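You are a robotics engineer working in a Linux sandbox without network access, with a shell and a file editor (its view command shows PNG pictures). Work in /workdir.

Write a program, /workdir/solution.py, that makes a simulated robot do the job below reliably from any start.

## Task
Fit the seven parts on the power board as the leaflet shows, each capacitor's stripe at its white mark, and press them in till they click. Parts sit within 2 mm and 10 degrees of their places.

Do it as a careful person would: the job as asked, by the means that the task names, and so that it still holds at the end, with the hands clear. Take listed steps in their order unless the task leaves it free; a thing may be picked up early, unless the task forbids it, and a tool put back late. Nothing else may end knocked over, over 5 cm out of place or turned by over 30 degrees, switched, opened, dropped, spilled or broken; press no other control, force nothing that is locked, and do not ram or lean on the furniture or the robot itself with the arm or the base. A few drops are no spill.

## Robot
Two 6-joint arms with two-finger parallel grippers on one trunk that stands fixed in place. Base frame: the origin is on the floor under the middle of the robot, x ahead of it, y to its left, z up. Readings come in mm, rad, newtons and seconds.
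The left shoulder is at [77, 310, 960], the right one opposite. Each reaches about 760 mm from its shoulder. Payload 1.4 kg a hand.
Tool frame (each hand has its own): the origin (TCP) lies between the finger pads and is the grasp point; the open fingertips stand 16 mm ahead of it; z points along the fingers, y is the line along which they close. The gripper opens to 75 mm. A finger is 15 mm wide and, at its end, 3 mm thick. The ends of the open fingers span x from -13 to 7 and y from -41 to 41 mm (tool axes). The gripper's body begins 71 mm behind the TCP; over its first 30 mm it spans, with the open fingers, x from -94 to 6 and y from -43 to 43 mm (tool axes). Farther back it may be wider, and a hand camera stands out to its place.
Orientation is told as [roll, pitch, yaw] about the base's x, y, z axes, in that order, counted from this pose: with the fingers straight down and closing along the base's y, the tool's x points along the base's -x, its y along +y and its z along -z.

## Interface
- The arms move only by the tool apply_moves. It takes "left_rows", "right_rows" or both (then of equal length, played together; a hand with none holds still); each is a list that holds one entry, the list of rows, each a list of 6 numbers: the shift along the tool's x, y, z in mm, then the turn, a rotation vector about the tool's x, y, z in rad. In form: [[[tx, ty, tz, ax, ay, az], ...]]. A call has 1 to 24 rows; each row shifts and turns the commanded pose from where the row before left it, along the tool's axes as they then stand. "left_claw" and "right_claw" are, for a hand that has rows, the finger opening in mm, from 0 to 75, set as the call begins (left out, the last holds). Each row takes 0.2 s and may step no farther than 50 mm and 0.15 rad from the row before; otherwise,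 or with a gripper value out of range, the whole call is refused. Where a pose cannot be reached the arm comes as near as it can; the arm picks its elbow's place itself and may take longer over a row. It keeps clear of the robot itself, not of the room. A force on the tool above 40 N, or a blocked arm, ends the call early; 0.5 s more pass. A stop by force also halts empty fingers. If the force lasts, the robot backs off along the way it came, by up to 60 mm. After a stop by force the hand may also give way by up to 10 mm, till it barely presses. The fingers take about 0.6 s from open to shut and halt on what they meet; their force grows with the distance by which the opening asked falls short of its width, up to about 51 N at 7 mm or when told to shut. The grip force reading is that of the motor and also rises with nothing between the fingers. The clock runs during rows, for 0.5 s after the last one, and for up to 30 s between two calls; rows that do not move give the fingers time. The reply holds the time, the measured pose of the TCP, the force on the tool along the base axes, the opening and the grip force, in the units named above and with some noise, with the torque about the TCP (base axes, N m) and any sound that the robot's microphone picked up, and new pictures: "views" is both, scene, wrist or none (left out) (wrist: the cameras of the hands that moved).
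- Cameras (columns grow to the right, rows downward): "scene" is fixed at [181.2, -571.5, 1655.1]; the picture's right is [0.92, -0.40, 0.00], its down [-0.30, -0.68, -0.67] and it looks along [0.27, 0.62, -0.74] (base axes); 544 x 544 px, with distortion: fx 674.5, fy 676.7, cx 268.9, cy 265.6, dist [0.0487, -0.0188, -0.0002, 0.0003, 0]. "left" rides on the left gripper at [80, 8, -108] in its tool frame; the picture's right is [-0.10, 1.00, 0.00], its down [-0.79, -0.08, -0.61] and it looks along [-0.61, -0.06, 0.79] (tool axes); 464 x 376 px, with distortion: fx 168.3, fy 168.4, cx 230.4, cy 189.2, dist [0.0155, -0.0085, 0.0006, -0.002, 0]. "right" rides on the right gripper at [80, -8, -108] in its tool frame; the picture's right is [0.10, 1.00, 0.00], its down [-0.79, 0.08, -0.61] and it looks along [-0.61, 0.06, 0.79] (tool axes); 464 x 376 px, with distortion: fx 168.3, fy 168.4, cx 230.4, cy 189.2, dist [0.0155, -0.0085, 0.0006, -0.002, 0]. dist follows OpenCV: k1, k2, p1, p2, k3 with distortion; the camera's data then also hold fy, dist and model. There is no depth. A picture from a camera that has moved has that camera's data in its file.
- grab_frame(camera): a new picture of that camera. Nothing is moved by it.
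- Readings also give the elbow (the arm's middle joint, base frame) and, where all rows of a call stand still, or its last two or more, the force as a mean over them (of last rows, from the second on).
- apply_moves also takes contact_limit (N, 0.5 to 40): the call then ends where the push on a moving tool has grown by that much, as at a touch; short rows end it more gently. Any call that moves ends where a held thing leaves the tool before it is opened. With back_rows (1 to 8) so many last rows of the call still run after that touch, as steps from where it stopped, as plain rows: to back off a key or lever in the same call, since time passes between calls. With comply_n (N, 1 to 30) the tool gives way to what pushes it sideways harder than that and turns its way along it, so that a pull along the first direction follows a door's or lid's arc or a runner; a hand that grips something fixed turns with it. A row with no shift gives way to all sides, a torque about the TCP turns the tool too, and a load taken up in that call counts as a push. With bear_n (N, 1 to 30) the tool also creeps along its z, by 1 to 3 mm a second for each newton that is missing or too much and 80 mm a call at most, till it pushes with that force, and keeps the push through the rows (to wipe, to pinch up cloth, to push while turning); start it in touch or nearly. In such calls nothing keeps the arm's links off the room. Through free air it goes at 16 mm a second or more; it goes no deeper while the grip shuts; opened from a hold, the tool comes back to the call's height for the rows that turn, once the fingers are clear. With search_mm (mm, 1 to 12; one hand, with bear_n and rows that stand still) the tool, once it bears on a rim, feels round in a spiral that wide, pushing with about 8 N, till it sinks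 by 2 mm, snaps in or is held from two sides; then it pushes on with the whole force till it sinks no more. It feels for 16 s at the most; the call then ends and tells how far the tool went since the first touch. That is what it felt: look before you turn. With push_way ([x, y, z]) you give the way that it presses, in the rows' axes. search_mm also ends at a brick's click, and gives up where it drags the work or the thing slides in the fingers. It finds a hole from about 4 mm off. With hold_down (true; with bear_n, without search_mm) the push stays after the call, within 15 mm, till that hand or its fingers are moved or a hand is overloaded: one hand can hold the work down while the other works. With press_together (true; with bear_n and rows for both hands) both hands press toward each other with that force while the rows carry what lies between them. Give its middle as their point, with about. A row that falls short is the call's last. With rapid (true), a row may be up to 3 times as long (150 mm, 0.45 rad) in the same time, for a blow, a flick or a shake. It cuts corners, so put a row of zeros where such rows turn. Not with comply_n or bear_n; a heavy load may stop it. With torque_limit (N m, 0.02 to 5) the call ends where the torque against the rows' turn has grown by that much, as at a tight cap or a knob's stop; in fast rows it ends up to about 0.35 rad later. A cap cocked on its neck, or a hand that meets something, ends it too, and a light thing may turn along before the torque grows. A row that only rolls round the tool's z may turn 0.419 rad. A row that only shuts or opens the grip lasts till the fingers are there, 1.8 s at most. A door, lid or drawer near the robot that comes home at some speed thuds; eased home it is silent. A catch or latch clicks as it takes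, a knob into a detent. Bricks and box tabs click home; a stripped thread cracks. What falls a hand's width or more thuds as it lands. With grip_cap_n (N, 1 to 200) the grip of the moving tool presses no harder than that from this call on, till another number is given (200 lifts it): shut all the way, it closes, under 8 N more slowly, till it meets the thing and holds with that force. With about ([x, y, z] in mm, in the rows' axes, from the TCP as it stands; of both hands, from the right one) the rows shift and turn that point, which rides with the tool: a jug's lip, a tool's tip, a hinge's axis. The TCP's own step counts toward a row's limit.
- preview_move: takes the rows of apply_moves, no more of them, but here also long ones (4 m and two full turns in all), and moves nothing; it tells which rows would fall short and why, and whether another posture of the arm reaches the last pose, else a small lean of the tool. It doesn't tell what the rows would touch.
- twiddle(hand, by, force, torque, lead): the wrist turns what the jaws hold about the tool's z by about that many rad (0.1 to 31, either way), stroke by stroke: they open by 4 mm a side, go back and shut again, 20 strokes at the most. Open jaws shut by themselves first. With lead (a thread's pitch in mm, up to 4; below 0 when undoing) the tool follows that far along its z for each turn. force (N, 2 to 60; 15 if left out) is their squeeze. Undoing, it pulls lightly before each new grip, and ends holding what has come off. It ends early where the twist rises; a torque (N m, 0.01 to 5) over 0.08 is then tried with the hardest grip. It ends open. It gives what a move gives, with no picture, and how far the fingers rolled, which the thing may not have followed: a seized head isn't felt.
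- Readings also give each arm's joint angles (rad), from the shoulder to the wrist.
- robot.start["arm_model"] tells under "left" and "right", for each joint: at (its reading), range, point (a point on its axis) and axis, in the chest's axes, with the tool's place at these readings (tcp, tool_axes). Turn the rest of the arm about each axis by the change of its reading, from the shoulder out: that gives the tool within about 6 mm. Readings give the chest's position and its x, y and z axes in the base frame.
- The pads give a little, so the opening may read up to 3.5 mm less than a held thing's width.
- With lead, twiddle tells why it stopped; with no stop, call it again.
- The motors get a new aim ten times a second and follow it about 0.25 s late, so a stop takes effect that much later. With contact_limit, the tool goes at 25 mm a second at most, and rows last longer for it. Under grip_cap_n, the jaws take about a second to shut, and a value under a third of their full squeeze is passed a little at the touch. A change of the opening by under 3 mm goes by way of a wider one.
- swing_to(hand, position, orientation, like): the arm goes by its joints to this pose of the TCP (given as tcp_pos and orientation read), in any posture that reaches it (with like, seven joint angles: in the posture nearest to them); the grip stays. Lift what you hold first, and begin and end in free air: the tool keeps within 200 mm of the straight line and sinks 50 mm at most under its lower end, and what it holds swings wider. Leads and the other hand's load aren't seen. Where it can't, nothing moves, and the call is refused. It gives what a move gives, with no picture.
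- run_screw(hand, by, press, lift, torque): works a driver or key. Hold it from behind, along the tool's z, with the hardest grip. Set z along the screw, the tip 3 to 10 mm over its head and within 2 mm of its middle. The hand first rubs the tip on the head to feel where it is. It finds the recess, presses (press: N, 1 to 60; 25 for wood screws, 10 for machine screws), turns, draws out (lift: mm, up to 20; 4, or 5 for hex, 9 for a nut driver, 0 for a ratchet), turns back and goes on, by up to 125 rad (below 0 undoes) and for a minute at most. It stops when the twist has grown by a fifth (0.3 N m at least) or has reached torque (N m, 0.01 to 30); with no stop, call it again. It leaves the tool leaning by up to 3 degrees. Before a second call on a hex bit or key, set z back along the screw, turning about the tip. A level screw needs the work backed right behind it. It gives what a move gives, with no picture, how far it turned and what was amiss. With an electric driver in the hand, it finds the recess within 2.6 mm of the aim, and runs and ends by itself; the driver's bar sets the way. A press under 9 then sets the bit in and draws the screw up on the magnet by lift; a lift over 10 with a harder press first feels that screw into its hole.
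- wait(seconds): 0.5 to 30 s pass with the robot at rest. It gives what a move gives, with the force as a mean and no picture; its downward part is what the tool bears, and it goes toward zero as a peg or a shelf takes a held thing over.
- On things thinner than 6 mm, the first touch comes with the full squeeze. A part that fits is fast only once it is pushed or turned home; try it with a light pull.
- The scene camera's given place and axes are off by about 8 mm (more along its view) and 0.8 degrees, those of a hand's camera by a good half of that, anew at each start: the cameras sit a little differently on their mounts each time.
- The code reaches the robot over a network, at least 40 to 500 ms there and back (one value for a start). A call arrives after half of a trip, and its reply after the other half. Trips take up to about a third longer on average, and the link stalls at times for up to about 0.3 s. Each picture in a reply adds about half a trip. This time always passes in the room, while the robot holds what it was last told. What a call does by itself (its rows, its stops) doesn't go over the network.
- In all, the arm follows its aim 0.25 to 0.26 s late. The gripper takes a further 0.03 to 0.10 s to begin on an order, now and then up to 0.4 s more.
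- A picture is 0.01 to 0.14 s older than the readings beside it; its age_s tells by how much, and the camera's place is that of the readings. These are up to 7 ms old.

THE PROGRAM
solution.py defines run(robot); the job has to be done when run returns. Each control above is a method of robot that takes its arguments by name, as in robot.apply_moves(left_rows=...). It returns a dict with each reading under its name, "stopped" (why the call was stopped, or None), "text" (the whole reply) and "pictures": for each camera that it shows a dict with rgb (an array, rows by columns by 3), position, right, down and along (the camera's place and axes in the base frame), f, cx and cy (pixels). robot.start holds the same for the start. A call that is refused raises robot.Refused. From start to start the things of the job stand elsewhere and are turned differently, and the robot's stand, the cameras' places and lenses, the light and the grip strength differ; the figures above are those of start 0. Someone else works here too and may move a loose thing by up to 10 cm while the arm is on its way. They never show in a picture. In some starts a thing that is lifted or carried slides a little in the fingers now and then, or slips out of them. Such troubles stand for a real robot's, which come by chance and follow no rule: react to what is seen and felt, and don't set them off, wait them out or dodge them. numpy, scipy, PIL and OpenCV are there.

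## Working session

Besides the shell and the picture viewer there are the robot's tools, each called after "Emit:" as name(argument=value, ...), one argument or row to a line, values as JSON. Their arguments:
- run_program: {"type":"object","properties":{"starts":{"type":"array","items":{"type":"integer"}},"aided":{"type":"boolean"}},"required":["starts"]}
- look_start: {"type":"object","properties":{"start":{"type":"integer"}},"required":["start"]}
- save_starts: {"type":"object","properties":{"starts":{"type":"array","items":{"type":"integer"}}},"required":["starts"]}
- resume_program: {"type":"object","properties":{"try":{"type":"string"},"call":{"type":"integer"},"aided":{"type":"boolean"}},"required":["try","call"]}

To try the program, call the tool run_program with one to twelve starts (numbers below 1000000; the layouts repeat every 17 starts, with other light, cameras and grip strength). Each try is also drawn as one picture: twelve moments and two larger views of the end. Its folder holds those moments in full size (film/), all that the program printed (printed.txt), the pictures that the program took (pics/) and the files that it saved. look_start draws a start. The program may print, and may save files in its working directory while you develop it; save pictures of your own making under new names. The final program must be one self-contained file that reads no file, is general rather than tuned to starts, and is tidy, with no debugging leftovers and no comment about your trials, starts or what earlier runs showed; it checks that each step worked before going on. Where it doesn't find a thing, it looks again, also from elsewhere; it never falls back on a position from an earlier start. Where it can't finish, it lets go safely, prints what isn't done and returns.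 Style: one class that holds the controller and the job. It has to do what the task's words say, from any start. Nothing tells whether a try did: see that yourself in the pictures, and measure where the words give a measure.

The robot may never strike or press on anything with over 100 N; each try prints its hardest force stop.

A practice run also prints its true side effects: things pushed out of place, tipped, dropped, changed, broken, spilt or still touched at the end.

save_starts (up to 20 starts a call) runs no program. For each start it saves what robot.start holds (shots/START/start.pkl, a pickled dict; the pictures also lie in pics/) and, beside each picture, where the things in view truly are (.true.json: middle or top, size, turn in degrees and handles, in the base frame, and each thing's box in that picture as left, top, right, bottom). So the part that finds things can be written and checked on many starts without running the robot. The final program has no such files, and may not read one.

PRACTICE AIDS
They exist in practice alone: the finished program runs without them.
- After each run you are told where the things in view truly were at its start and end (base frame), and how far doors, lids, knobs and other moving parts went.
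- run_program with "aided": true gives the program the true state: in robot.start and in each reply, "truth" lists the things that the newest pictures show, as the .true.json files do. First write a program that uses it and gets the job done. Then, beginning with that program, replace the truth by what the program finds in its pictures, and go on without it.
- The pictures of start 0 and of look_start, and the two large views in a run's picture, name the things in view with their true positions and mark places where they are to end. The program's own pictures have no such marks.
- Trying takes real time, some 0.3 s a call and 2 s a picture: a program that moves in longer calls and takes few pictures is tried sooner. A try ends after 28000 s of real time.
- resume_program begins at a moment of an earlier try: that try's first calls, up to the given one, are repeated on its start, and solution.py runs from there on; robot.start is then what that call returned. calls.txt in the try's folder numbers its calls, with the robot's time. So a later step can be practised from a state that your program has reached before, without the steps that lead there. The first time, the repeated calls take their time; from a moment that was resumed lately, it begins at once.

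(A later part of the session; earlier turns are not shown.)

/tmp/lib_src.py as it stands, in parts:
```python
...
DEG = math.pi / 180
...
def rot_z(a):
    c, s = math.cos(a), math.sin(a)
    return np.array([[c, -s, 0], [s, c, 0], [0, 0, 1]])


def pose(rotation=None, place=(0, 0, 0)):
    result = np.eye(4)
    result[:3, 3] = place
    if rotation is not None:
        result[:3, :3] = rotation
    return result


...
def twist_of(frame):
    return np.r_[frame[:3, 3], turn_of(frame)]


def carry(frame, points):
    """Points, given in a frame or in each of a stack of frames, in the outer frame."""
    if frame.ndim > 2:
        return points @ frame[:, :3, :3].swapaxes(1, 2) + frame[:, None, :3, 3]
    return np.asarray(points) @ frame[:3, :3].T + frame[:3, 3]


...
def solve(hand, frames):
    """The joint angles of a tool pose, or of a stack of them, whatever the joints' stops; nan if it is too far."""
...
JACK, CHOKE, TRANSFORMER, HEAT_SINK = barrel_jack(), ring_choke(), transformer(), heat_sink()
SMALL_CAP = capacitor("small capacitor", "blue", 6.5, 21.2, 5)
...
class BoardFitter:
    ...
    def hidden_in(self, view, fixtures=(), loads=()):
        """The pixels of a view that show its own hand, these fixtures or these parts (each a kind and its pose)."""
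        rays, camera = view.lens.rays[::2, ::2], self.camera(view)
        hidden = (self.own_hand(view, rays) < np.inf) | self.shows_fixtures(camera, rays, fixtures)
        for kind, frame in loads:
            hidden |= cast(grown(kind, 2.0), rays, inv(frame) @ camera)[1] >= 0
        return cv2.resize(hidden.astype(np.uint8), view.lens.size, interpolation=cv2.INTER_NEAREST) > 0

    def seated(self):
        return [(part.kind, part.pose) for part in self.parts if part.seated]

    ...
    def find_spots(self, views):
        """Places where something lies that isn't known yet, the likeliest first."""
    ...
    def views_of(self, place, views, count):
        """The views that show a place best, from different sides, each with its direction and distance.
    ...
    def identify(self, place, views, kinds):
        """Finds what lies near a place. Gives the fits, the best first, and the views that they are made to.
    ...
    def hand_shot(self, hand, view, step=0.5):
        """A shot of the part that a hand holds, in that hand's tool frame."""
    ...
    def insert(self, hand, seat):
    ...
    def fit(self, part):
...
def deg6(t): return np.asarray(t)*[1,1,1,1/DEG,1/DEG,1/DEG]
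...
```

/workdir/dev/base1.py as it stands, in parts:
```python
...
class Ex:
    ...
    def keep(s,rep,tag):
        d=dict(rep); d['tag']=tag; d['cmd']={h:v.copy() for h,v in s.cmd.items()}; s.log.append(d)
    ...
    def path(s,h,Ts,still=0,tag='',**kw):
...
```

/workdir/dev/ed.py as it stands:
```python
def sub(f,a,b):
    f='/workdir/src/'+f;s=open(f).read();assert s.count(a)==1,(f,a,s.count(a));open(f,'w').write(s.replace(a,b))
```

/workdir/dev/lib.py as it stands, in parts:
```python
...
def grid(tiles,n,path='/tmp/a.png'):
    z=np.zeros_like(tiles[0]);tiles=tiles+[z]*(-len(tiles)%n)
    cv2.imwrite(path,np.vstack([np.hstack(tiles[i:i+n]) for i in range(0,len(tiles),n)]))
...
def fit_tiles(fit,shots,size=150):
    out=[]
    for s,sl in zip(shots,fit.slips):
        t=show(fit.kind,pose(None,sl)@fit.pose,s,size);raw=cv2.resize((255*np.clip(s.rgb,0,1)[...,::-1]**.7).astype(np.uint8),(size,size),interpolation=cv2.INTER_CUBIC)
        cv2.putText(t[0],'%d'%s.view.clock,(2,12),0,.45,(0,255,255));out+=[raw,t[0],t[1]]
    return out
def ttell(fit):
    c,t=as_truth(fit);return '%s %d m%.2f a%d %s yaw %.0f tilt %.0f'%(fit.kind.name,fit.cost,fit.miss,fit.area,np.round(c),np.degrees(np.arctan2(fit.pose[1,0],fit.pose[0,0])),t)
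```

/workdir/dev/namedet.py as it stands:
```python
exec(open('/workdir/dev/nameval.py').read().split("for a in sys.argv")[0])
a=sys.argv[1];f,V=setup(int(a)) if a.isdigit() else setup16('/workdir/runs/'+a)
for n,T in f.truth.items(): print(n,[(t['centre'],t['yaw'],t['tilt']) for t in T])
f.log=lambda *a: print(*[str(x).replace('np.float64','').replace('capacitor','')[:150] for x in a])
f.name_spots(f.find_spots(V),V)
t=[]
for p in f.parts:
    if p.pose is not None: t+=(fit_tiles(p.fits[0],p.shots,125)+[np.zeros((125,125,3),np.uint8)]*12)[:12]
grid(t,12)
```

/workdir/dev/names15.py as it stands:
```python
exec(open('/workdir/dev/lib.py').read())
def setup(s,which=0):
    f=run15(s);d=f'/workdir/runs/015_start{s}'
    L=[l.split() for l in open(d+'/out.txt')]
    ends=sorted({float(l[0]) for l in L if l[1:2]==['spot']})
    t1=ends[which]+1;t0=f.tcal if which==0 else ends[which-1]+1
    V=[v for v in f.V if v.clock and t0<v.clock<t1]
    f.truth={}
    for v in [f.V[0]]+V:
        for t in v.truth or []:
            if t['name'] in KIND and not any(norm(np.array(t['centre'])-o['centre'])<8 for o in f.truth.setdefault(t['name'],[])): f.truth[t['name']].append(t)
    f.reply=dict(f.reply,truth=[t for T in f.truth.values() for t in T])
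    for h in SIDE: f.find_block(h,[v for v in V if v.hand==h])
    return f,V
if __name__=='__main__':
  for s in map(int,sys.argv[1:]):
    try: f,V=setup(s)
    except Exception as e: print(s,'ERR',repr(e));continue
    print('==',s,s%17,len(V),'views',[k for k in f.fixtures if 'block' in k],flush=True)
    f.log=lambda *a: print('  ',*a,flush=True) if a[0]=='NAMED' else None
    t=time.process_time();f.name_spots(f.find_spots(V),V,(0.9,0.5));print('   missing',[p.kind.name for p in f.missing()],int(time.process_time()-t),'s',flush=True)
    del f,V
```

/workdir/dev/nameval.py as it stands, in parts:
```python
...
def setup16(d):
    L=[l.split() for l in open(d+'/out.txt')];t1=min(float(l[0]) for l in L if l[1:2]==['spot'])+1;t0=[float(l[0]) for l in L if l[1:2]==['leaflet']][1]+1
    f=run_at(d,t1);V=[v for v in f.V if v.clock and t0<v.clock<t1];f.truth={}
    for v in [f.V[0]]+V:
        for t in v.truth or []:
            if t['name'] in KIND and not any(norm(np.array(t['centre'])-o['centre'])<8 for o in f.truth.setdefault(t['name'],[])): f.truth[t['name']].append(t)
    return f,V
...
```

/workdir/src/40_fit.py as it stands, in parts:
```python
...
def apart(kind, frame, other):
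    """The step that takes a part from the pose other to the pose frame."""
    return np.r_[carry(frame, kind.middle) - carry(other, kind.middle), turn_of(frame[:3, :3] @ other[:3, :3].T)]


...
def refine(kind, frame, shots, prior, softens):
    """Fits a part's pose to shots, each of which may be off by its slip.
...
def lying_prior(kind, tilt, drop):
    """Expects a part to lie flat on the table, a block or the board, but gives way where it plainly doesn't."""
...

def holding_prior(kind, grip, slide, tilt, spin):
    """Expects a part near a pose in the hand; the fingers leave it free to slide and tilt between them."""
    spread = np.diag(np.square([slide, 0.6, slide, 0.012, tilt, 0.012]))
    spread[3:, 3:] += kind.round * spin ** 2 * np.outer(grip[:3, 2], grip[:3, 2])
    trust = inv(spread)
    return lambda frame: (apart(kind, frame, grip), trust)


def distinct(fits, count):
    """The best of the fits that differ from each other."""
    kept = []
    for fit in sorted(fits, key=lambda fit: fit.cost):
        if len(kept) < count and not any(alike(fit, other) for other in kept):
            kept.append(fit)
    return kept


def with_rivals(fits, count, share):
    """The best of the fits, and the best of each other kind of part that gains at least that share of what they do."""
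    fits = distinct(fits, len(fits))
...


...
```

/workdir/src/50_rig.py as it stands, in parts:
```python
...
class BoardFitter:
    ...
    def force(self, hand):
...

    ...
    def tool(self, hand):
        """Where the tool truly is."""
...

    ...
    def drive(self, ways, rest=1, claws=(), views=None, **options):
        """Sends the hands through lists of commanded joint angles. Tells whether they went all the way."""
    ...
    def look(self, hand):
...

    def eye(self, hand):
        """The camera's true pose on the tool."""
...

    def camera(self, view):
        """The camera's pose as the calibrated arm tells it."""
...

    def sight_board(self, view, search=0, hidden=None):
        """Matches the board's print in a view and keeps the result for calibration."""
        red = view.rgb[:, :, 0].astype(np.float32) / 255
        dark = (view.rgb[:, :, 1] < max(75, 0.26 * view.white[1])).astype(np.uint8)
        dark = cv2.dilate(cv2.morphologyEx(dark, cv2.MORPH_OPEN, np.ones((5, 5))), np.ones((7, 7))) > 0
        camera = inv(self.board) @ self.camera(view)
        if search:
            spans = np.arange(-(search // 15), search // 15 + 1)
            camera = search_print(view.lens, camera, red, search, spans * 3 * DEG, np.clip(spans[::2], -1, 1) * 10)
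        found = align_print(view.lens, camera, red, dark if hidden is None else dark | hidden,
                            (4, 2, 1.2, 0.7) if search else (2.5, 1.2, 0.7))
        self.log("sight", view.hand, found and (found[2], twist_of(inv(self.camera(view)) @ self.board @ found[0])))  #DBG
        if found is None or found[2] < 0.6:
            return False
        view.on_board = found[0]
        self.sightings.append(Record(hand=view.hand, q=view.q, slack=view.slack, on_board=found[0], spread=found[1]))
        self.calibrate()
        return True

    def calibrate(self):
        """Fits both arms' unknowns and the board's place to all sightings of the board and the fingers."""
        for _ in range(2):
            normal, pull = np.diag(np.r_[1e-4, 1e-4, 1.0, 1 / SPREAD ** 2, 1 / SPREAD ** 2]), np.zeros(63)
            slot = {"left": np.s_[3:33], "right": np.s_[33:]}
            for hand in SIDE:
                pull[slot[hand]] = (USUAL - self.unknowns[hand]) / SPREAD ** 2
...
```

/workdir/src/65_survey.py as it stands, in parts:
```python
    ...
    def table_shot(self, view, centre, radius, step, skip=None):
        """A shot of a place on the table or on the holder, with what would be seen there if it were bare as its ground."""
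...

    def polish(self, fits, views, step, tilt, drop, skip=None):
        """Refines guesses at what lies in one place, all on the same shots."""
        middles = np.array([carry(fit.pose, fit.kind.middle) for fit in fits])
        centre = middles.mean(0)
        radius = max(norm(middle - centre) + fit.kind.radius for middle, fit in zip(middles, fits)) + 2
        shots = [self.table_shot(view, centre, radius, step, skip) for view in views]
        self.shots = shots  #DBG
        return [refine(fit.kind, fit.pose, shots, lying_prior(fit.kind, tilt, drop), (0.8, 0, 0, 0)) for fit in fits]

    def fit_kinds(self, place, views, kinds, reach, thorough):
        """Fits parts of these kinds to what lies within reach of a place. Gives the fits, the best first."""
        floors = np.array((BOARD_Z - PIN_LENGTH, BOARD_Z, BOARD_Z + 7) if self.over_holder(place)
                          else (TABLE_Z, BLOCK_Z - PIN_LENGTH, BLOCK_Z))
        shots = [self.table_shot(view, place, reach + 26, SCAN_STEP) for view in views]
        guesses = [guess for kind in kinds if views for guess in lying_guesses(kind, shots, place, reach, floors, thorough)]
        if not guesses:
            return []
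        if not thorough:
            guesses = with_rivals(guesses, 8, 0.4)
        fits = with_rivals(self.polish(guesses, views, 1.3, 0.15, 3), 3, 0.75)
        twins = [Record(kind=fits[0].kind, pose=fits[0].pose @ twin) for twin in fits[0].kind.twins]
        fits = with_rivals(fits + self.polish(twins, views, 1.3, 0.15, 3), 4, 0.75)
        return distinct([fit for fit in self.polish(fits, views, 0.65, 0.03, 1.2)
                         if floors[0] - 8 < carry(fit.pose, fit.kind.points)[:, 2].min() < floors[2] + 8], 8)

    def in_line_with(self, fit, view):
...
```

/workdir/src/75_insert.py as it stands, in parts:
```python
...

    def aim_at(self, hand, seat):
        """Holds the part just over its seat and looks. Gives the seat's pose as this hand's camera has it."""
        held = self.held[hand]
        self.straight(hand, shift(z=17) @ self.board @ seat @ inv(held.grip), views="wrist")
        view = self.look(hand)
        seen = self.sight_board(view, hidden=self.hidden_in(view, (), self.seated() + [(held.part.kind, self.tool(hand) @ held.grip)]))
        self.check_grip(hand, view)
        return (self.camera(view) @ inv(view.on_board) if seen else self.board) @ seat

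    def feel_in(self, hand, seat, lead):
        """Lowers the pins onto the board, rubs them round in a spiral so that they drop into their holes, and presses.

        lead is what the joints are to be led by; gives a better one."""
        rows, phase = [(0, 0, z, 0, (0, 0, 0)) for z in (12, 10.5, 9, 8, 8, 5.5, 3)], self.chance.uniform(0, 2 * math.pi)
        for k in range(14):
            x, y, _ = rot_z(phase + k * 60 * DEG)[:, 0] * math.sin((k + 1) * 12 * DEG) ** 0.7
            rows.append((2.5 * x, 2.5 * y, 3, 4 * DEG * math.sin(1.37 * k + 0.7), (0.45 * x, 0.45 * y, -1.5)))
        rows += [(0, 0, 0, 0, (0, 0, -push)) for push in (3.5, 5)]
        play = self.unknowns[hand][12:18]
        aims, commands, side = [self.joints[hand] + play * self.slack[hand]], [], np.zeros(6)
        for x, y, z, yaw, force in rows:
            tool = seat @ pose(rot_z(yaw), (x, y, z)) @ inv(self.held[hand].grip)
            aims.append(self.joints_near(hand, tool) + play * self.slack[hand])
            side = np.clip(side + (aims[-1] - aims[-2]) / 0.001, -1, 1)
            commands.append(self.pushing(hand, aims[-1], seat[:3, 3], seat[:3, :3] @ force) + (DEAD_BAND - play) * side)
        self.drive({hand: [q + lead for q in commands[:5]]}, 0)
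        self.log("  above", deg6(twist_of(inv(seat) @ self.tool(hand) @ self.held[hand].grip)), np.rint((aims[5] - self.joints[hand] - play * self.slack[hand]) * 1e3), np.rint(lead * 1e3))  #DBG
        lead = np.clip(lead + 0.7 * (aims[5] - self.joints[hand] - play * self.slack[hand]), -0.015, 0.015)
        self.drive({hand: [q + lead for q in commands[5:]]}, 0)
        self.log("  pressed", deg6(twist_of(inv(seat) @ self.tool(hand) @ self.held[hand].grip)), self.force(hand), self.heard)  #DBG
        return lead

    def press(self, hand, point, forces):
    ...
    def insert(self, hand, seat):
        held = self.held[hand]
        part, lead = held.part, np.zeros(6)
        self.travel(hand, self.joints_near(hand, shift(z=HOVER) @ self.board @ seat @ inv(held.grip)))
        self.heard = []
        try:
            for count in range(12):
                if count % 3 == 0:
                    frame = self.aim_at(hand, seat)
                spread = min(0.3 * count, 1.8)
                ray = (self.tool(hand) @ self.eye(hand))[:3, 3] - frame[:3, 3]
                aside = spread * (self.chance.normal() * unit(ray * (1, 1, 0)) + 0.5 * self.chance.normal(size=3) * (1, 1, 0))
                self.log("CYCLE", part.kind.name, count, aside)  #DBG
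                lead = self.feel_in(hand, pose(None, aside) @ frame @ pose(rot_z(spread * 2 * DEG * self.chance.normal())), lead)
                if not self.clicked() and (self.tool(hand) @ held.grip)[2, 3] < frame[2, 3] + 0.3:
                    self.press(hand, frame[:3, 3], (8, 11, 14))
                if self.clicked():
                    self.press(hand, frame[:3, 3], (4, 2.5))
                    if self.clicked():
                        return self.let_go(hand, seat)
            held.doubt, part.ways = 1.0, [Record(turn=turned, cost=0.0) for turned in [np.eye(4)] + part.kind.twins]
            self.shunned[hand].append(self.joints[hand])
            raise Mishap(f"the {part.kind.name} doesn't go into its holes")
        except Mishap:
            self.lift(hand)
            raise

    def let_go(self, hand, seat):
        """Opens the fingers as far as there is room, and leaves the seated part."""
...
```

```bash
cd /workdir; export OMP_NUM_THREADS=1
(timeout 500 python3 dev/namedet.py 1722 > /tmp/d1722.txt 2>&1) ; timeout 500 python3 dev/namedet.py 016_start1734 > /tmp/d1734.txt 2>&1; grep -i heat /tmp/d1722.txt /tmp/d1734.txt; grep -n "heat" runs/016_start1734/out.txt | cut -c1-220 | head -20
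```

```text
/tmp/d1722.txt:heat sink [([310.0, 208.0, 768.0], 85.0, 108)]
/tmp/d1722.txt:spot [440. 244. 784.] [('transformer', -9890, (0.13), 7437), ('transformer', -9727, (0.15), 7442), ('heat sink', -3777, (0.62), 6507)]
/tmp/d1722.txt:spot [318. 222. 772.] [('heat sink', -402, (0.16), 1871), ('barrel jack', -372, (0.21), 1380), ('heat sink', -369, (0.2), 1767), ('barrel jack', -348, (0.23), 1310)]
/tmp/d1722.txt:spot [ 418. -134.  784.] [('large ', -11000, (0.11), 7985), ('large ', -9959, (0.18), 8067), ('heat sink', -8675, (0.24), 7320), ('large ', -8211, (0.21), 8064)]
/tmp/d1734.txt:heat sink [([528.0, 220.0, 768.0], -111.0, 108)]
/tmp/d1734.txt:spot [514. 238. 772.] [('heat sink', -5690, (0.09), 7486), ('heat sink', -4237, (0.31), 7445), ('heat sink', -3384, (0.42), 7423)]
/tmp/d1734.txt:NAMED heat sink vs [-12.   15.7  -2. ] yaw 70/-111 tilt 72/108 [0]
25:223 spot [436. 268. 784.] [('transformer', -13826, np.float64(0.11), 9139), ('transformer', -13667, np.float64(0.12), 9132), ('heat sink', -5146, np.float64(0.64), 7479)]
28:223 spot [514. 238. 772.] [('heat sink', -4689, np.float64(0.21), 7350), ('heat sink', -4335, np.float64(0.27), 7396), ('heat sink', -3337, np.float64(0.42), 7384), ('heat sink', -3211, np.float64(0.43), 7327)]
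29:223 spot [ 454. -128.  784.] [('large capacitor', -5969, np.float64(0.11), 6889), ('large capacitor', -5195, np.float64(0.17), 6881), ('large capacitor', -4941, np.float64(0.18), 6938), ('heat sink', -4468, np.float64
34:223 spot [534. 228. 772.] [('heat sink', -4782, np.float64(0.2), 7375), ('heat sink', -4487, np.float64(0.25), 7074), ('heat sink', -3354, np.float64(0.42), 7374), ('heat sink', -3221, np.float64(0.43), 7342)]
37:223 spot [514. 238. 772.] [('heat sink', -4689, np.float64(0.21), 7350), ('heat sink', -4335, np.float64(0.27), 7396), ('heat sink', -3337, np.float64(0.42), 7384), ('heat sink', -3211, np.float64(0.43), 7327)]
38:223 NAMED heat sink vs [-10.8  17.2  -2.5] yaw 70/-111 tilt 72/108 [0]
242:954 ===== heat sink 224.45
243:954 PICK heat sink left 9.19 pass 24.00 47.53 [ 0.29 -0.1  -0.95]
244:958 confirm heat sink [-2.22 -0.62  0.87  2.16 -1.01  0.65] miss 0.20 0.15 1112 -2708.60 [0] vs [-13.   16.5  -1.7] yaw 71/-111 tilt 72/108
247:962 confirm heat sink [-0.53  0.05  0.12 -1.81  0.59 -0.57] miss 0.10 0.11 1304 -3312.17 [0] vs [-13.6  16.6  -1.6] yaw 70/-111 tilt 72/108
252:989 inspect heat sink [ -0.38  -0.37   0.59   0.39  -0.87 179.3 ] sd [0.68 0.22 0.93 0.42 0.38 0.35] miss 0.07 3689 [-1792, -881, -2389, -1005] [0] [-0.01  1.85  0.74] vs [1.8 6.5 1.4] yaw 158/156 tilt 141/141
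253:989 PLAN heat sink left 11.50 lay 49.89526933094144
256:1027 spot [362. 416. 772.] [('heat sink', -3332, np.float64(0.09), 3788), ('heat sink', -3210, np.float64(0.1), 3771), ('heat sink', -1541, np.float64(0.53), 3695), ('heat sink', -1537, np.float64(0.57), 3516), ('hea
257:1027 spot [366. 412. 772.] [('heat sink', -3330, np.float64(0.09), 3778), ('heat sink', -3208, np.float64(0.1), 3753), ('heat sink', -1545, np.float64(0.57), 3517), ('heat sink', -1469, np.float64(0.56), 3642)]
258:1027 spot [350. 434. 772.] [('heat sink', -3297, np.float64(0.09), 3761), ('heat sink', -3174, np.float64(0.1), 3736), ('heat sink', -1532, np.float64(0.56), 3496), ('heat sink', -1451, np.float64(0.55), 3633), ('hea
260:1027 NAMED heat sink vs [-12.9  11.6   0.5] yaw -151/-152 tilt 109/108 [0, 122]
261:1027 PICK heat sink left 6.93 pass 24.00 64.38 [ 0.02 -0.06 -1.  ]
262:1037 confirm heat sink [ 0.31  0.57 -0.35  0.15  0.06  0.07] miss 0.08 0.04 967 -2086.66 [0, 127] vs [-12.6  12.2   0.1] yaw -151/-152 tilt 108/108
265:1042 confirm heat sink [ 0.02  0.2  -0.13 -0.05 -0.13  0.03] miss 0.07 0.04 1135 -2300.02 [0, 127] vs [-12.6  12.4   0. ] yaw -151/-152 tilt 109/108
270:1068 inspect heat sink [-0.27 -0.42 -0.5  -1.09 -0.84  0.78] sd [0.63 0.2  0.94 0.38 0.32 0.35] miss 0.07 2644 [-2386, -1695, -1536, -1569, -1097] [0] [ 1.74  0.75 -0.2 ] vs [0.3 7.8 0.4] yaw 1/-1 tilt 36/36
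```

View /tmp/a.png

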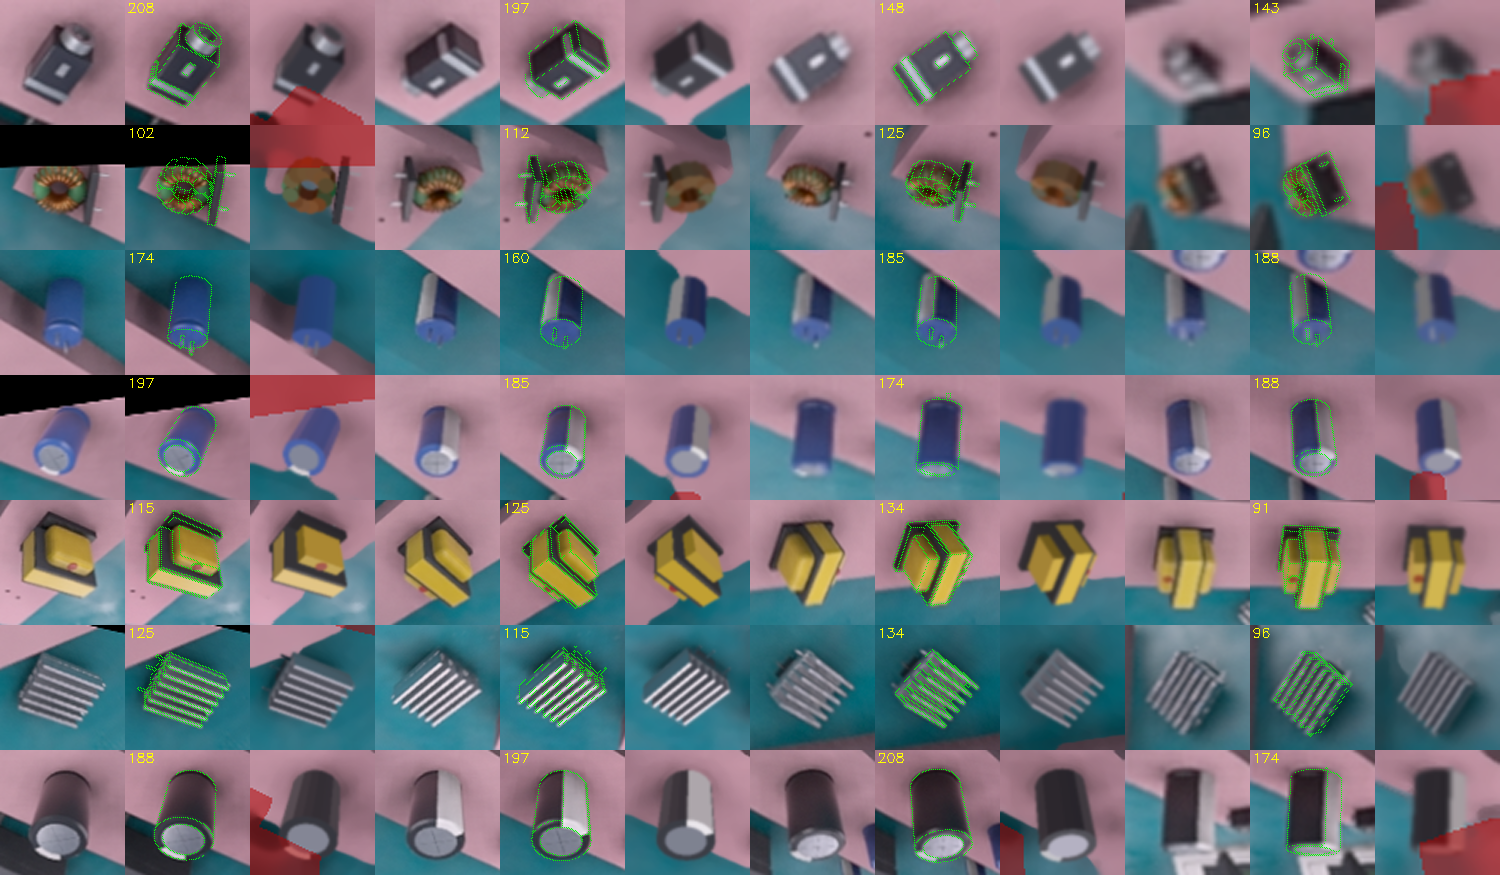

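```bash
cd /workdir; cat > /tmp/t1.py <<'E'
exec(open('/workdir/dev/nameval.py').read().split("for a in sys.argv")[0])
f,V=setup16('/workdir/runs/016_start1734');place=np.array([514,238,772.])
old=f.polish
def pol(*a,**k):
    r=old(*a,**k);print('polish',a[2]);[print('   ',ttell(x),'low %.1f'%carry(x.pose,x.kind.points)[:,2].min()) for x in r];return r
f.polish=pol
f.identify(place,V,[HEAT_SINK])
f,V=setup(1722);place=np.array([318,222,772.])
print([(int(v.clock),int(d)) for v,_,d in f.views_of(place,V,6)])
fits,vs=f.identify(place,V,[HEAT_SINK]);grid(fit_tiles(fits[0],f.shots,200),6)
E
OMP_NUM_THREADS=1 timeout 500 python3 /tmp/t1.py
```

```text
polish 1.3
    heat sink -1175 m0.17 a2255 [521. 235. 767.] yaw -110 tilt 108 low 758.0
    heat sink -1029 m0.24 a2162 [517. 236. 766.] yaw 70 tilt 79 low 755.5
    heat sink -1095 m0.20 a2272 [517. 236. 767.] yaw 75 tilt 79 low 756.6
    heat sink -1078 m0.21 a2267 [517. 236. 766.] yaw 73 tilt 80 low 756.6
    heat sink -1302 m0.12 a2266 [521. 235. 767.] yaw -109 tilt 107 low 759.3
polish 1.3
    heat sink -875 m0.26 a2252 [516. 237. 770.] yaw -110 tilt 75 low 759.0
    heat sink -1098 m0.20 a2226 [517. 236. 765.] yaw 69 tilt 75 low 754.7
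    heat sink -875 m0.26 a2235 [520. 235. 770.] yaw 71 tilt 100 low 759.1
polish 0.65
    heat sink -5221 m0.12 a7468 [521. 234. 767.] yaw -109 tilt 108 low 759.5
    heat sink -4446 m0.25 a7211 [518. 236. 765.] yaw 68 tilt 72 low 753.8
    heat sink -3183 m0.44 a7337 [520. 235. 769.] yaw 71 tilt 100 low 759.2
    heat sink -3333 m0.42 a7395 [516. 237. 769.] yaw -111 tilt 73 low 758.6
[(98, 199), (119, 274), (140, 841)]
```

View /tmp/a.png

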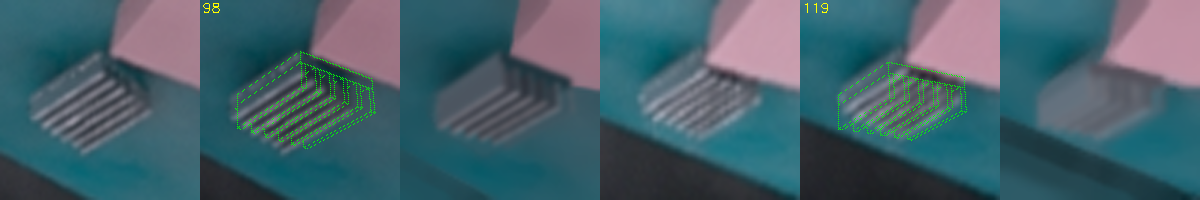

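```bash
cd /workdir; cat > /tmp/e1.py <<'E'
import sys; sys.path.insert(0,'/workdir/dev')
from ed import sub
sub('65_survey.py','''    def polish(self, fits, views, step, tilt, drop, skip=None):
        """Refines guesses at what lies in one place, all on the same shots."""
        middles = np.array([carry(fit.pose, fit.kind.middle) for fit in fits])
        centre = middles.mean(0)
        radius = max(norm(middle - centre) + fit.kind.radius for middle, fit in zip(middles, fits)) + 2
        shots = [self.table_shot(view, centre, radius, step, skip) for view in views]
        self.shots = shots  #DBG
        return [refine(fit.kind, fit.pose, shots, lying_prior(fit.kind, tilt, drop), (0.8, 0, 0, 0)) for fit in fits]
''','''    def shots_about(self, fits, views, step):
        """Shots that take in all of these guesses at what lies in one place."""
        middles = np.array([carry(fit.pose, fit.kind.middle) for fit in fits])
        radius = max(norm(middle - middles.mean(0)) + fit.kind.radius for middle, fit in zip(middles, fits)) + 2
        return [self.table_shot(view, middles.mean(0), radius, step) for view in views]
''')
sub('65_survey.py','''        fits = with_rivals(self.polish(guesses, views, 1.3, 0.15, 3), 3, 0.75)
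        twins = [Record(kind=fits[0].kind, pose=fits[0].pose @ twin) for twin in fits[0].kind.twins]
        fits = with_rivals(fits + self.polish(twins, views, 1.3, 0.15, 3), 4, 0.75)
        return distinct([fit for fit in self.polish(fits, views, 0.65, 0.03, 1.2)
                         if floors[0] - 8 < carry(fit.pose, fit.kind.points)[:, 2].min() < floors[2] + 8], 8)
''','''        coarse = self.shots_about(guesses, views, 1.3)
        fits = with_rivals(polished(guesses, coarse, 0.15, 3), 3, 0.75)
        fine = self.shots_about(fits, views, 0.65)
        self.shots = fine  #DBG
        fits = polished(fits, fine, 0.03, 1.2)
        twins = [Record(kind=fits[0].kind, pose=fits[0].pose @ twin) for twin in fits[0].kind.twins]
        fits += polished(distinct(polished(twins, coarse, 0.15, 3), 2), fine, 0.03, 1.2)
        return distinct([fit for fit in fits if floors[0] - 8 < carry(fit.pose, fit.kind.points)[:, 2].min() < floors[2] + 8], 8)
''')
sub('40_fit.py','''def holding_prior(''','''def polished(fits, shots, tilt, drop):
    """Refines guesses at how a part lies. Gives the fits, the best first."""
    return sorted((refine(fit.kind, fit.pose, shots, lying_prior(fit.kind, tilt, drop), (0.8, 0, 0, 0)) for fit in fits),
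                  key=lambda fit: fit.cost)


def holding_prior(''')
E
python3 /tmp/e1.py; grep -n "polish(" src/*
export OMP_NUM_THREADS=1
(timeout 560 python3 dev/nameval.py 1726 1717 1718 1720 1722 1723 1725 > /tmp/n1.txt 2>&1) &
timeout 560 python3 dev/nameval.py 1727 1728 1732 1733 016_start1734 016_start1742 016_start1745 016_start1750 > /tmp/n2.txt 2>&1; wait; cat /tmp/n1.txt /tmp/n2.txt
```

```text
1726 L9 0.07 0.27 [small d7 y-46 t89/0 m0.14 w[24, 171]] 0.17 0.16 0.14 0.15 again 2 50 s
1717 L0 0.10 0.24 0.17 0.23 0.13 0.28 0.11 again 4 75 s
1718 L1 0.08 0.20 0.12 [small d5 y-180 t88/90 m0.05 w[0, 10]] 0.15 0.12 0.10 again 0 35 s
1720 L3 0.14 0.20 0.13 0.13 0.13 0.07 0.11 again 2 47 s
1722 L5 0.12 0.21 0.18 0.16 0.13 [heat  d27 y11 t94/108 m0.11 w[44, 55]] 0.11 again 1 50 s
1723 L6 0.13 0.20 0.14 0.28 0.15 0.14 0.13 again 2 50 s
1725 L8 0.15 0.25 0.16 0.13 0.14 0.11 0.11 again 1 39 s
1727 L10 0.14 0.19 0.12 0.13 0.19 0.22 0.10 again 1 46 s
1728 L11 0.14 0.20 0.17 0.19 0.15 0.09 0.14 again 1 40 s
1732 L15 [barre d5 y-0 t1/180 m0.09 w[1, 57]] 0.18 0.16 0.11 0.12 0.12 0.10 again 0 33 s
1733 L16 0.16 0.25 [small d19 y36 t2/0 m0.17 w[71, 127]] 0.13 0.16 0.16 0.10 again 2 42 s
016_start1734 L0 0.07 0.19 0.16 0.13 0.11 0.08 0.11 again 0 35 s
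016_start1742 L8 0.09 0.28 0.25 0.15 0.15 0.24 0.11 again 4 65 s
016_start1745 L11 0.22 0.14 0.14 0.14 0.15 0.10 0.11 again 1 40 s
016_start1750 L16 0.10 0.22 0.11 0.14 0.17 0.10 0.10 again 2 46 s
```

```bash
cd /workdir; cat > /tmp/t1.py <<'E'
exec(open('/workdir/dev/nameval.py').read().split("for a in sys.argv")[0])
old=polished
def polished(*a,**k):
    r=old(*a,**k);print('polish',a[1][0].step);[print('   ',ttell(x),'low %.1f'%carry(x.pose,x.kind.points)[:,2].min()) for x in r];return r
f,V=setup(1733);print(f.truth['small capacitor'])
S=f.find_spots(V);t=[]
for T in f.truth['small capacitor']:
    place=min(S,key=lambda p:norm(p-T['centre']));fits,vs=f.identify(place,V,[SMALL_CAP]);t+=(fit_tiles(fits[0],f.shots,125)+[np.zeros((125,125,3),np.uint8)]*12)[:12]
grid(t,12)
E
OMP_NUM_THREADS=1 timeout 500 python3 /tmp/t1.py 2>&1 | cut -c1-330
```

```text
[{'name': 'small capacitor', 'centre': [351.0, -279.0, 785.0], 'size': [13.0, 13.0, 26.0], 'yaw': -76.0, 'tilt': 0, 'foot_top_z': [771.0, 798.0]}, {'name': 'small capacitor', 'centre': [394.0, -268.0, 785.0], 'size': [13.0, 13.0, 26.0], 'yaw': 14.0, 'tilt': 0, 'foot_top_z': [771.0, 798.0]}]
polish 1.3
    small capacitor -1012 m0.12 a1052 [ 342. -284.  786.] yaw -74 tilt 2 low 772.8
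    small capacitor -998 m0.13 a1050 [ 342. -284.  786.] yaw -86 tilt 2 low 772.9
    small capacitor -974 m0.14 a1060 [ 342. -284.  786.] yaw -56 tilt 2 low 772.8
    small capacitor -922 m0.17 a1061 [ 342. -284.  791.] yaw 106 tilt 178 low 777.3
    small capacitor -879 m0.18 a1072 [ 342. -284.  791.] yaw 150 tilt 178 low 777.4
polish 0.65
    small capacitor -3326 m0.14 a3301 [ 342. -284.  786.] yaw -76 tilt 1 low 772.8
    small capacitor -3076 m0.20 a3293 [ 342. -284.  790.] yaw 103 tilt 178 low 777.0
    small capacitor -2926 m0.21 a3297 [ 342. -284.  790.] yaw 157 tilt 178 low 777.1
polish 1.3
    small capacitor -970 m0.14 a1053 [ 342. -284.  786.] yaw -102 tilt 2 low 773.0
    small capacitor -924 m0.16 a1058 [ 342. -284.  786.] yaw -18 tilt 2 low 772.8
    small capacitor -923 m0.17 a1060 [ 342. -284.  791.] yaw 105 tilt 177 low 777.2
    small capacitor -909 m0.17 a1049 [ 342. -284.  786.] yaw 39 tilt 2 low 773.0
    small capacitor -851 m0.18 a1048 [ 343. -284.  786.] yaw 91 tilt 2 low 773.1
    small capacitor -838 m0.18 a1058 [ 342. -284.  786.] yaw -172 tilt 2 low 772.8
polish 0.65
    small capacitor -3313 m0.15 a3291 [ 342. -284.  786.] yaw -80 tilt 1 low 772.8
    small capacitor -3045 m0.18 a3286 [ 342. -284.  786.] yaw -22 tilt 2 low 772.5
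polish 1.3
    small capacitor -994 m0.11 a1008 [ 386. -273.  786.] yaw 18 tilt 1 low 772.8
    small capacitor -975 m0.12 a1015 [ 386. -273.  786.] yaw 10 tilt 1 low 772.8
    small capacitor -949 m0.13 a1006 [ 386. -273.  786.] yaw 40 tilt 1 low 772.8
    small capacitor -879 m0.16 a1008 [ 386. -273.  786.] yaw 86 tilt 1 low 772.7
    small capacitor -788 m0.20 a1018 [ 387. -273.  791.] yaw -161 tilt 177 low 777.2
polish 0.65
    small capacitor -3446 m0.13 a3365 [ 386. -273.  786.] yaw 16 tilt 1 low 772.8
    small capacitor -3193 m0.18 a3355 [ 386. -273.  786.] yaw 82 tilt 1 low 772.8
    small capacitor -2959 m0.23 a3356 [ 386. -273.  790.] yaw -165 tilt 178 low 776.9
polish 1.3
    small capacitor -924 m0.14 a1005 [ 386. -273.  786.] yaw 53 tilt 1 low 772.8
    small capacitor -846 m0.17 a1002 [ 386. -273.  786.] yaw 116 tilt 1 low 772.7
    small capacitor -843 m0.17 a1010 [ 386. -273.  786.] yaw -42 tilt 2 low 772.7
    small capacitor -841 m0.17 a1005 [ 386. -273.  786.] yaw -120 tilt 2 low 772.9
    small capacitor -789 m0.20 a1020 [ 387. -273.  791.] yaw -165 tilt 178 low 777.2
    small capacitor -785 m0.19 a1013 [ 386. -273.  786.] yaw -166 tilt 1 low 772.8
polish 0.65
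    small capacitor -3327 m0.16 a3356 [ 386. -273.  786.] yaw 45 tilt 1 low 772.8
    small capacitor -3102 m0.18 a3369 [ 386. -273.  786.] yaw 112 tilt 1 low 772.8
```

View /tmp/a.png

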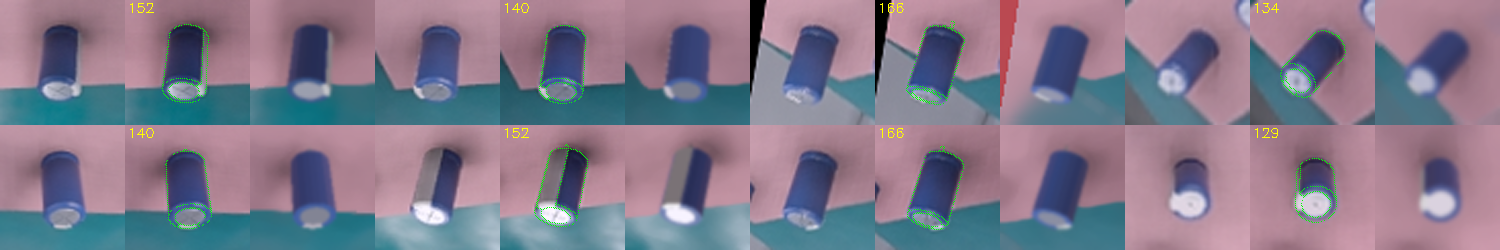

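```bash
cd /workdir; cat > dev/insstat.py <<'E'
import sys,glob,re
for d in sorted(glob.glob('/workdir/runs/%s_*'%sys.argv[1])):
    n=0
    for l in open(d+'/out.txt'):
        w=l.split()
        if w[1:2]==['=====']: n=0;zs=[]
        if w[1:2]==['PLAN']: plan=l
        if w[1:2]==['CYCLE']: n+=1;name=w[2][:5];aside=l[l.index('['):].strip()
        if w[1:2]==['pressed']: last=re.findall(r'\[(.*?)\]',l)[0];zs.append(round(float(last.split()[2])))
        if w[1:2]==['released']: print(d[-4:],name,'n=%2d'%n,' '.join('%5.1f'%float(x) for x in last.split()),'aside',' '.join('%4.1f'%float(x) for x in aside.strip('[]').split()[:2]),zs)
E
python3 dev/insstat.py 016; python3 dev/insstat.py 015
```

```text
1734 barre n= 1  -1.1  -1.2  -1.2   0.1  -0.1  -0.3 aside -0.0  0.0 [-1]
1734 ring n= 1  -0.5   0.3  -1.1   0.1   0.4  -0.4 aside -0.0 -0.0 [-1]
1734 small n=10   0.8  -0.8  -1.4  -0.2  -0.2  -0.1 aside  1.2  0.5 [3, 3, 3, 2, 3, 2, 3, 2, 2, -1]
1734 small n= 1  -0.1  -0.7  -1.6  -0.2  -0.1   0.2 aside  0.0 -0.0 [-2]
1734 trans n= 1   1.0  -1.6  -2.5  -0.6   0.1  -0.7 aside  0.0  0.0 [-2]
1734 heat n=15  -1.1   0.2  -0.0   0.4   0.3  -0.5 aside  0.0 -0.1 [5, 5, 5, 5, 5, 5, 4, 4, 5, 6, 6, 6, 3, 4, 0]
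1734 large n= 3   2.0   0.4  -1.8  -0.4  -0.2   0.1 aside  0.4  0.2 [2, 2, -2]
1742 barre n= 1   0.4   0.5  -3.0  -0.2  -0.1   1.5 aside -0.0  0.0 [-3]
1742 ring n= 8   0.3   0.3  -3.7   0.4   0.1  -0.5 aside -0.5 -1.0 [1, 1, 2, 1, 0, 1, 1, -4]
1742 small n= 3   0.9   1.0  -1.7   0.2  -0.3  -0.0 aside  0.6 -0.4 [2, 2, -2]
1742 small n= 1   0.8  -0.6  -1.4  -0.4   0.0  -0.3 aside  0.0  0.0 [-1]
1742 trans n= 2  -1.1   0.2  -1.6   0.1   0.3  -0.3 aside -0.3  0.1 [2, -2]
1742 heat n= 1  -0.6  -0.2   0.5  -0.1   0.1  -0.2 aside  0.0 -0.0 [1]
1742 large n=10  -1.5  -0.4  -0.5  -0.1   0.6  -0.3 aside  0.3  0.5 [2, 1, 1, 2, 2, 1, 3, 2, 3, -1]
1745 ring n= 1   0.7   0.3  -0.1  -0.1  -0.2   1.2 aside -0.0 -0.0 [0]
1745 small n= 1  -0.6   0.5  -3.1  -0.3   0.1  -0.2 aside -0.0 -0.0 [-3]
1745 small n=13  -0.4   0.2  -1.6   0.3  -0.1   0.0 aside -0.0 -0.0 [3, 2, 2, 1, 2, 0, 1, 0, 2, 1, 2, 0, -2]
1750 barre n=10  -2.5  -0.2  -4.1  -0.1   0.6  -0.1 aside  0.6  0.1 [1, 1, 0, 0, 0, 0, 0, 0, 0, -4]
1750 ring n= 9   1.6   1.0  -4.3   0.1  -0.7  -0.4 aside  2.2 -5.6 [2, 2, 2, 2, 3, 2, -1, -1, -4]
1750 small n= 1  -0.1   0.5  -1.9   0.1   0.1  -0.0 aside  0.0  0.0 [-2]
1750 small n= 1  -0.4   0.7  -1.2  -0.1   0.1  -0.2 aside -0.0 -0.0 [-1]
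1750 trans n= 1   1.0  -1.4  -1.7  -0.4   0.3  -0.6 aside -0.0  0.0 [-2]
1750 heat n= 1  -0.3   0.3  -0.6   0.2   0.1  -0.3 aside -0.0 -0.0 [-1]
1750 large n= 1  -1.3   1.5  -2.5   0.1   0.3  -0.4 aside -0.0  0.0 [-2]
```

```bash
cd /workdir; cat > /tmp/e1.py <<'E'
import sys; sys.path.insert(0,'/workdir/dev')
from ed import sub
sub('50_rig.py','''    def sight_board(self, view, search=0, hidden=None):
        """Matches the board's print in a view and keeps the result for calibration."""
''','''    def match_print(self, view, search=0, hidden=None):
        """Finds the board's print in a view. Gives the camera's pose over it, with its spread; None if it isn't seen."""
''')
sub('50_rig.py','''        if found is None or found[2] < 0.6:
            return False
        view.on_board = found[0]
        self.sightings.append(Record(hand=view.hand, q=view.q, slack=view.slack, on_board=found[0], spread=found[1]))
        self.calibrate()
        return True
''','''        if found is None or found[2] < 0.6:
            return None
        return Record(hand=view.hand, q=view.q, slack=view.slack, on_board=found[0], spread=found[1])

    def sight_board(self, view, search=0, hidden=None):
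        """Tells whether a view shows the board's print, and calibrates the arms by it."""
        seen = self.match_print(view, search, hidden)
        if seen:
            view.on_board = seen.on_board
            self.sightings.append(seen)
            self.calibrate()
        return bool(seen)
''')
sub('40_fit.py','''def distinct(fits, count):''','''def standing_prior(kind, prior, board):
    """Adds to a prior that the part's pins stand on the board."""
    def standing(frame):
        off, trust = prior(frame)
        foot, up = carry(frame, kind.tips.mean(0)), board[:3, 2]
        slope = np.r_[up, np.cross(foot - carry(frame, kind.middle), up)] / 0.3
        both = trust + np.outer(slope, slope)
        return np.linalg.solve(both, trust @ off + slope * ((foot - board[:3, 3]) @ up) / 0.3), both
    return standing


def distinct(fits, count):''')
sub('75_insert.py','''    def aim_at(self, hand, seat):''','''    def hidden_on_board(self, view):
        held = self.held[view.hand]
        return self.hidden_in(view, (), self.seated() + [(held.part.kind, self.tool(view.hand) @ held.grip)])

    def aim_at(self, hand, seat):''')
sub('75_insert.py','''hidden=self.hidden_in(view, (), self.seated() + [(held.part.kind, self.tool(hand) @ held.grip)]))''','''hidden=self.hidden_on_board(view))''')
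sub('75_insert.py','''    def feel_in(self, hand, seat, lead):
        """Lowers the pins onto the board, rubs them round in a spiral so that they drop into their holes, and presses.

        lead is what the joints are to be led by; gives a better one."""
        rows, phase = [(0, 0, z, 0, (0, 0, 0)) for z in (12, 10.5, 9, 8, 8, 5.5, 3)], self.chance.uniform(0, 2 * math.pi)
        for k in range(14):
            x, y, _ = rot_z(phase + k * 60 * DEG)[:, 0] * math.sin((k + 1) * 12 * DEG) ** 0.7
            rows.append((2.5 * x, 2.5 * y, 3, 4 * DEG * math.sin(1.37 * k + 0.7), (0.45 * x, 0.45 * y, -1.5)))
''','''    def check_stand(self, hand, seat):
        """Looks while the pins stand beside their holes: the board then tells how far the part is from the camera."""
        held, view = self.held[hand], self.look(hand)
        kind, seen = held.part.kind, self.match_print(view, hidden=self.hidden_on_board(view))
        if seen:
            board = self.eye(hand) @ inv(seen.on_board)
            prior = standing_prior(kind, holding_prior(kind, held.anchor, 2.0, 0.03, 0.1), board)
            fit = refine(kind, held.grip, [self.hand_shot(hand, view)], prior, (1, 0.5, 0, 0))
            self.log("stand", kind.name, "before", deg6(twist_of(inv(board @ seat) @ held.grip)), "after", deg6(twist_of(inv(board @ seat) @ fit.pose)), "off", deg6(apart(kind, fit.pose, held.anchor)), "miss", fit.miss)  #DBG
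            self.keep("stand", hand, [view], held.grip, fit.pose, kind.name, board @ seat)  #DBG
            held.grip, held.anchor = fit.pose, pose(None, apart(kind, fit.pose, held.anchor)[:3]) @ held.anchor

    def feel_in(self, hand, seat, steps):
        """Lowers the pins onto the board, rubs them round in a spiral so that they drop into their holes, and presses."""
        rows, phase = [(0, 0, z, 0, (0, 0, 0)) for z in (12, 10.5, 9, 7.5, 6, 4.5, 3)], self.chance.uniform(0, 2 * math.pi)
        for k in range(steps):
            x, y, _ = rot_z(phase + k * 60 * DEG)[:, 0] * math.sin((k + 1) * math.pi / (steps + 1)) ** 0.7
            if steps > 20: x, y, _ = rot_z(phase + k * 66 * DEG)[:, 0] * np.interp(k, (0, 9, steps), (0.4, 1.3, 0.1))  #DBG
            rows.append((2.5 * x, 2.5 * y, 3, 4 * DEG * math.sin(1.37 * k + 0.7), (0.45 * x, 0.45 * y, -1.5)))
''')
sub('75_insert.py','''        self.drive({hand: [q + lead for q in commands[:5]]}, 0)
        self.log("  above", deg6(twist_of(inv(seat) @ self.tool(hand) @ self.held[hand].grip)), np.rint((aims[5] - self.joints[hand] - play * self.slack[hand]) * 1e3), np.rint(lead * 1e3))  #DBG
        lead = np.clip(lead + 0.7 * (aims[5] - self.joints[hand] - play * self.slack[hand]), -0.015, 0.015)
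        self.drive({hand: [q + lead for q in commands[5:]]}, 0)
''','''        self.drive({hand: commands}, 0)
''')
sub('75_insert.py','''self.force(hand), self.heard)  #DBG
        return lead
''','''self.force(hand), self.heard)  #DBG
''')
sub('75_insert.py','''        part, lead = held.part, np.zeros(6)
''','''        part = held.part
''')
sub('75_insert.py','''                spread = min(0.3 * count, 1.8)
''','''                spread = min(0.15 * count, 1.5)
''')
sub('75_insert.py','''                self.log("CYCLE", part.kind.name, count, aside)  #DBG
                lead = self.feel_in(hand, pose(None, aside) @ frame @ pose(rot_z(spread * 2 * DEG * self.chance.normal())), lead)
''','''                steps = 14
                steps = (14, 32)[(int(self.reply["clock"] * 10)) % 2]  #DBG
                self.log("CYCLE", part.kind.name, count, steps, aside)  #DBG
                self.feel_in(hand, pose(None, aside) @ frame @ pose(rot_z(spread * 2 * DEG * self.chance.normal())), steps)
''')
sub('75_insert.py','''                        return self.let_go(hand, seat)
''','''                        return self.let_go(hand, seat)
                elif count % 3 < 2:
                    self.check_stand(hand, seat)
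''')
E
python3 /tmp/e1.py; sed -n '/def insert/,/def let_go/p' src/75_insert.py; grep -n "slips" dev/sim.py | head; tail -30 dev/sim.py
```

```text
    def insert(self, hand, seat):
        held = self.held[hand]
        part = held.part
        self.travel(hand, self.joints_near(hand, shift(z=HOVER) @ self.board @ seat @ inv(held.grip)))
        self.heard = []
        try:
            for count in range(12):
                if count % 3 == 0:
                    frame = self.aim_at(hand, seat)
                spread = min(0.15 * count, 1.5)
                ray = (self.tool(hand) @ self.eye(hand))[:3, 3] - frame[:3, 3]
                aside = spread * (self.chance.normal() * unit(ray * (1, 1, 0)) + 0.5 * self.chance.normal(size=3) * (1, 1, 0))
                steps = 14
                steps = (14, 32)[(int(self.reply["clock"] * 10)) % 2]  #DBG
                self.log("CYCLE", part.kind.name, count, steps, aside)  #DBG
                self.feel_in(hand, pose(None, aside) @ frame @ pose(rot_z(spread * 2 * DEG * self.chance.normal())), steps)
                if not self.clicked() and (self.tool(hand) @ held.grip)[2, 3] < frame[2, 3] + 0.3:
                    self.press(hand, frame[:3, 3], (8, 11, 14))
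                if self.clicked():
                    self.press(hand, frame[:3, 3], (4, 2.5))
                    if self.clicked():
                        return self.let_go(hand, seat)
                elif count % 3 < 2:
                    self.check_stand(hand, seat)
            held.doubt, part.ways = 1.0, [Record(turn=turned, cost=0.0) for turned in [np.eye(4)] + part.kind.twins]
            self.shunned[hand].append(self.joints[hand])
            raise Mishap(f"the {part.kind.name} doesn't go into its holes")
        except Mishap:
            self.lift(hand)
            raise

    def let_go(self, hand, seat):
8:    def __init__(s,st,slips=()):
        for p in s.parts:
            if h==next(iter(p.by),None) and not p.snapped:
                p.pose=T@p.by[h];loc=inv(s.board)@p.pose;tips=carry(loc,p.kind.tips)
                if tips[:,2].min()<0 and (abs(tips[0,:2])<(70,45)).all():
                    for k,pl in LEAFLET:
                        for sp in (0,math.pi)[:1+k.half_turn] if k is p.kind else ():
                            seat=shift(*pl)@pose(rot_z(sp));e=norm((tips-carry(seat,k.tips))[:,:2],axis=1).max()
                            if e<.9 and not p.snapped: p.snapped=True;p.pose=s.board@seat;s.heard.append('snap');s.note('snap',k.name,pl)
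            elif h not in p.by and norm(p.pose[:3,3]-T[:3,3])<250:
                s.hit(h+' '+p.kind.name,hand_distance(carry(inv(T)@p.pose,p.kind.points[len(p.kind.tips):]),h,round(s.open[h])).min())
        P=carry(T,hand_points(h,round(s.open[h])));s.hit(h+' table',P[:,2].min()-TABLE_Z)
        for n,b in s.fx.items(): s.hit(h+' '+n,box_distance(carry(b.back,P),b.half).min())
        o=OTHER[h];s.hit('hands',hand_distance(carry(inv(s.tool(o)),P),o,round(s.open[o])).min())
    def think(s): d=min(time.process_time()-s.last,30);s.cpu+=d;s.clock+=d
    def apply_moves(s,views=None,**k):
        s.think();H=[h for h in SIDE if h+'_rows' in k];s.short=False;n={len(k[h+'_rows'][0]) for h in H};assert len(n)==1 and 1<=max(n)<=24,n
        for h in H: assert 0<=k[h+'_claw']<=75;s.claw[h]=k[h+'_claw'];s.fingers(h)
        for i in range(max(n)):
            s.clock+=.2
            for h in H:
                w=k[h+'_rows'][0][i];assert norm(w[:3])<=50 and norm(w[3:])<=.15,w
                s.cmd[h]=s.cmd[h]@twist(np.array(w));s.step(h)
        return s.rep(H if views else (),'out of reach' if s.short else '')
    def swing_to(s,hand,**k): s.think();s.cmd[hand]=forward(hand,s.q[hand]);return s.rep()
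    def grab_frame(s,camera): s.think();return s.rep([camera])
if __name__=='__main__':
  for st in map(int,sys.argv[1:]):
    os.makedirs(f'/tmp/f/start{st}',exist_ok=True);os.chdir(f'/tmp/f/start{st}');os.system('rm -f keep.pkl');f=Fake(st);S.run(f)
    open('notes.txt','w').write('\n'.join(map(str,f.notes)))
    print(st,f.n,'calls',f.pics,'pics clock',round(f.clock),'cpu',round(f.cpu),'snapped',sum(p.snapped for p in f.parts),[n for n in f.notes if n[1] not in('grip','snap')][:12],flush=True)
```

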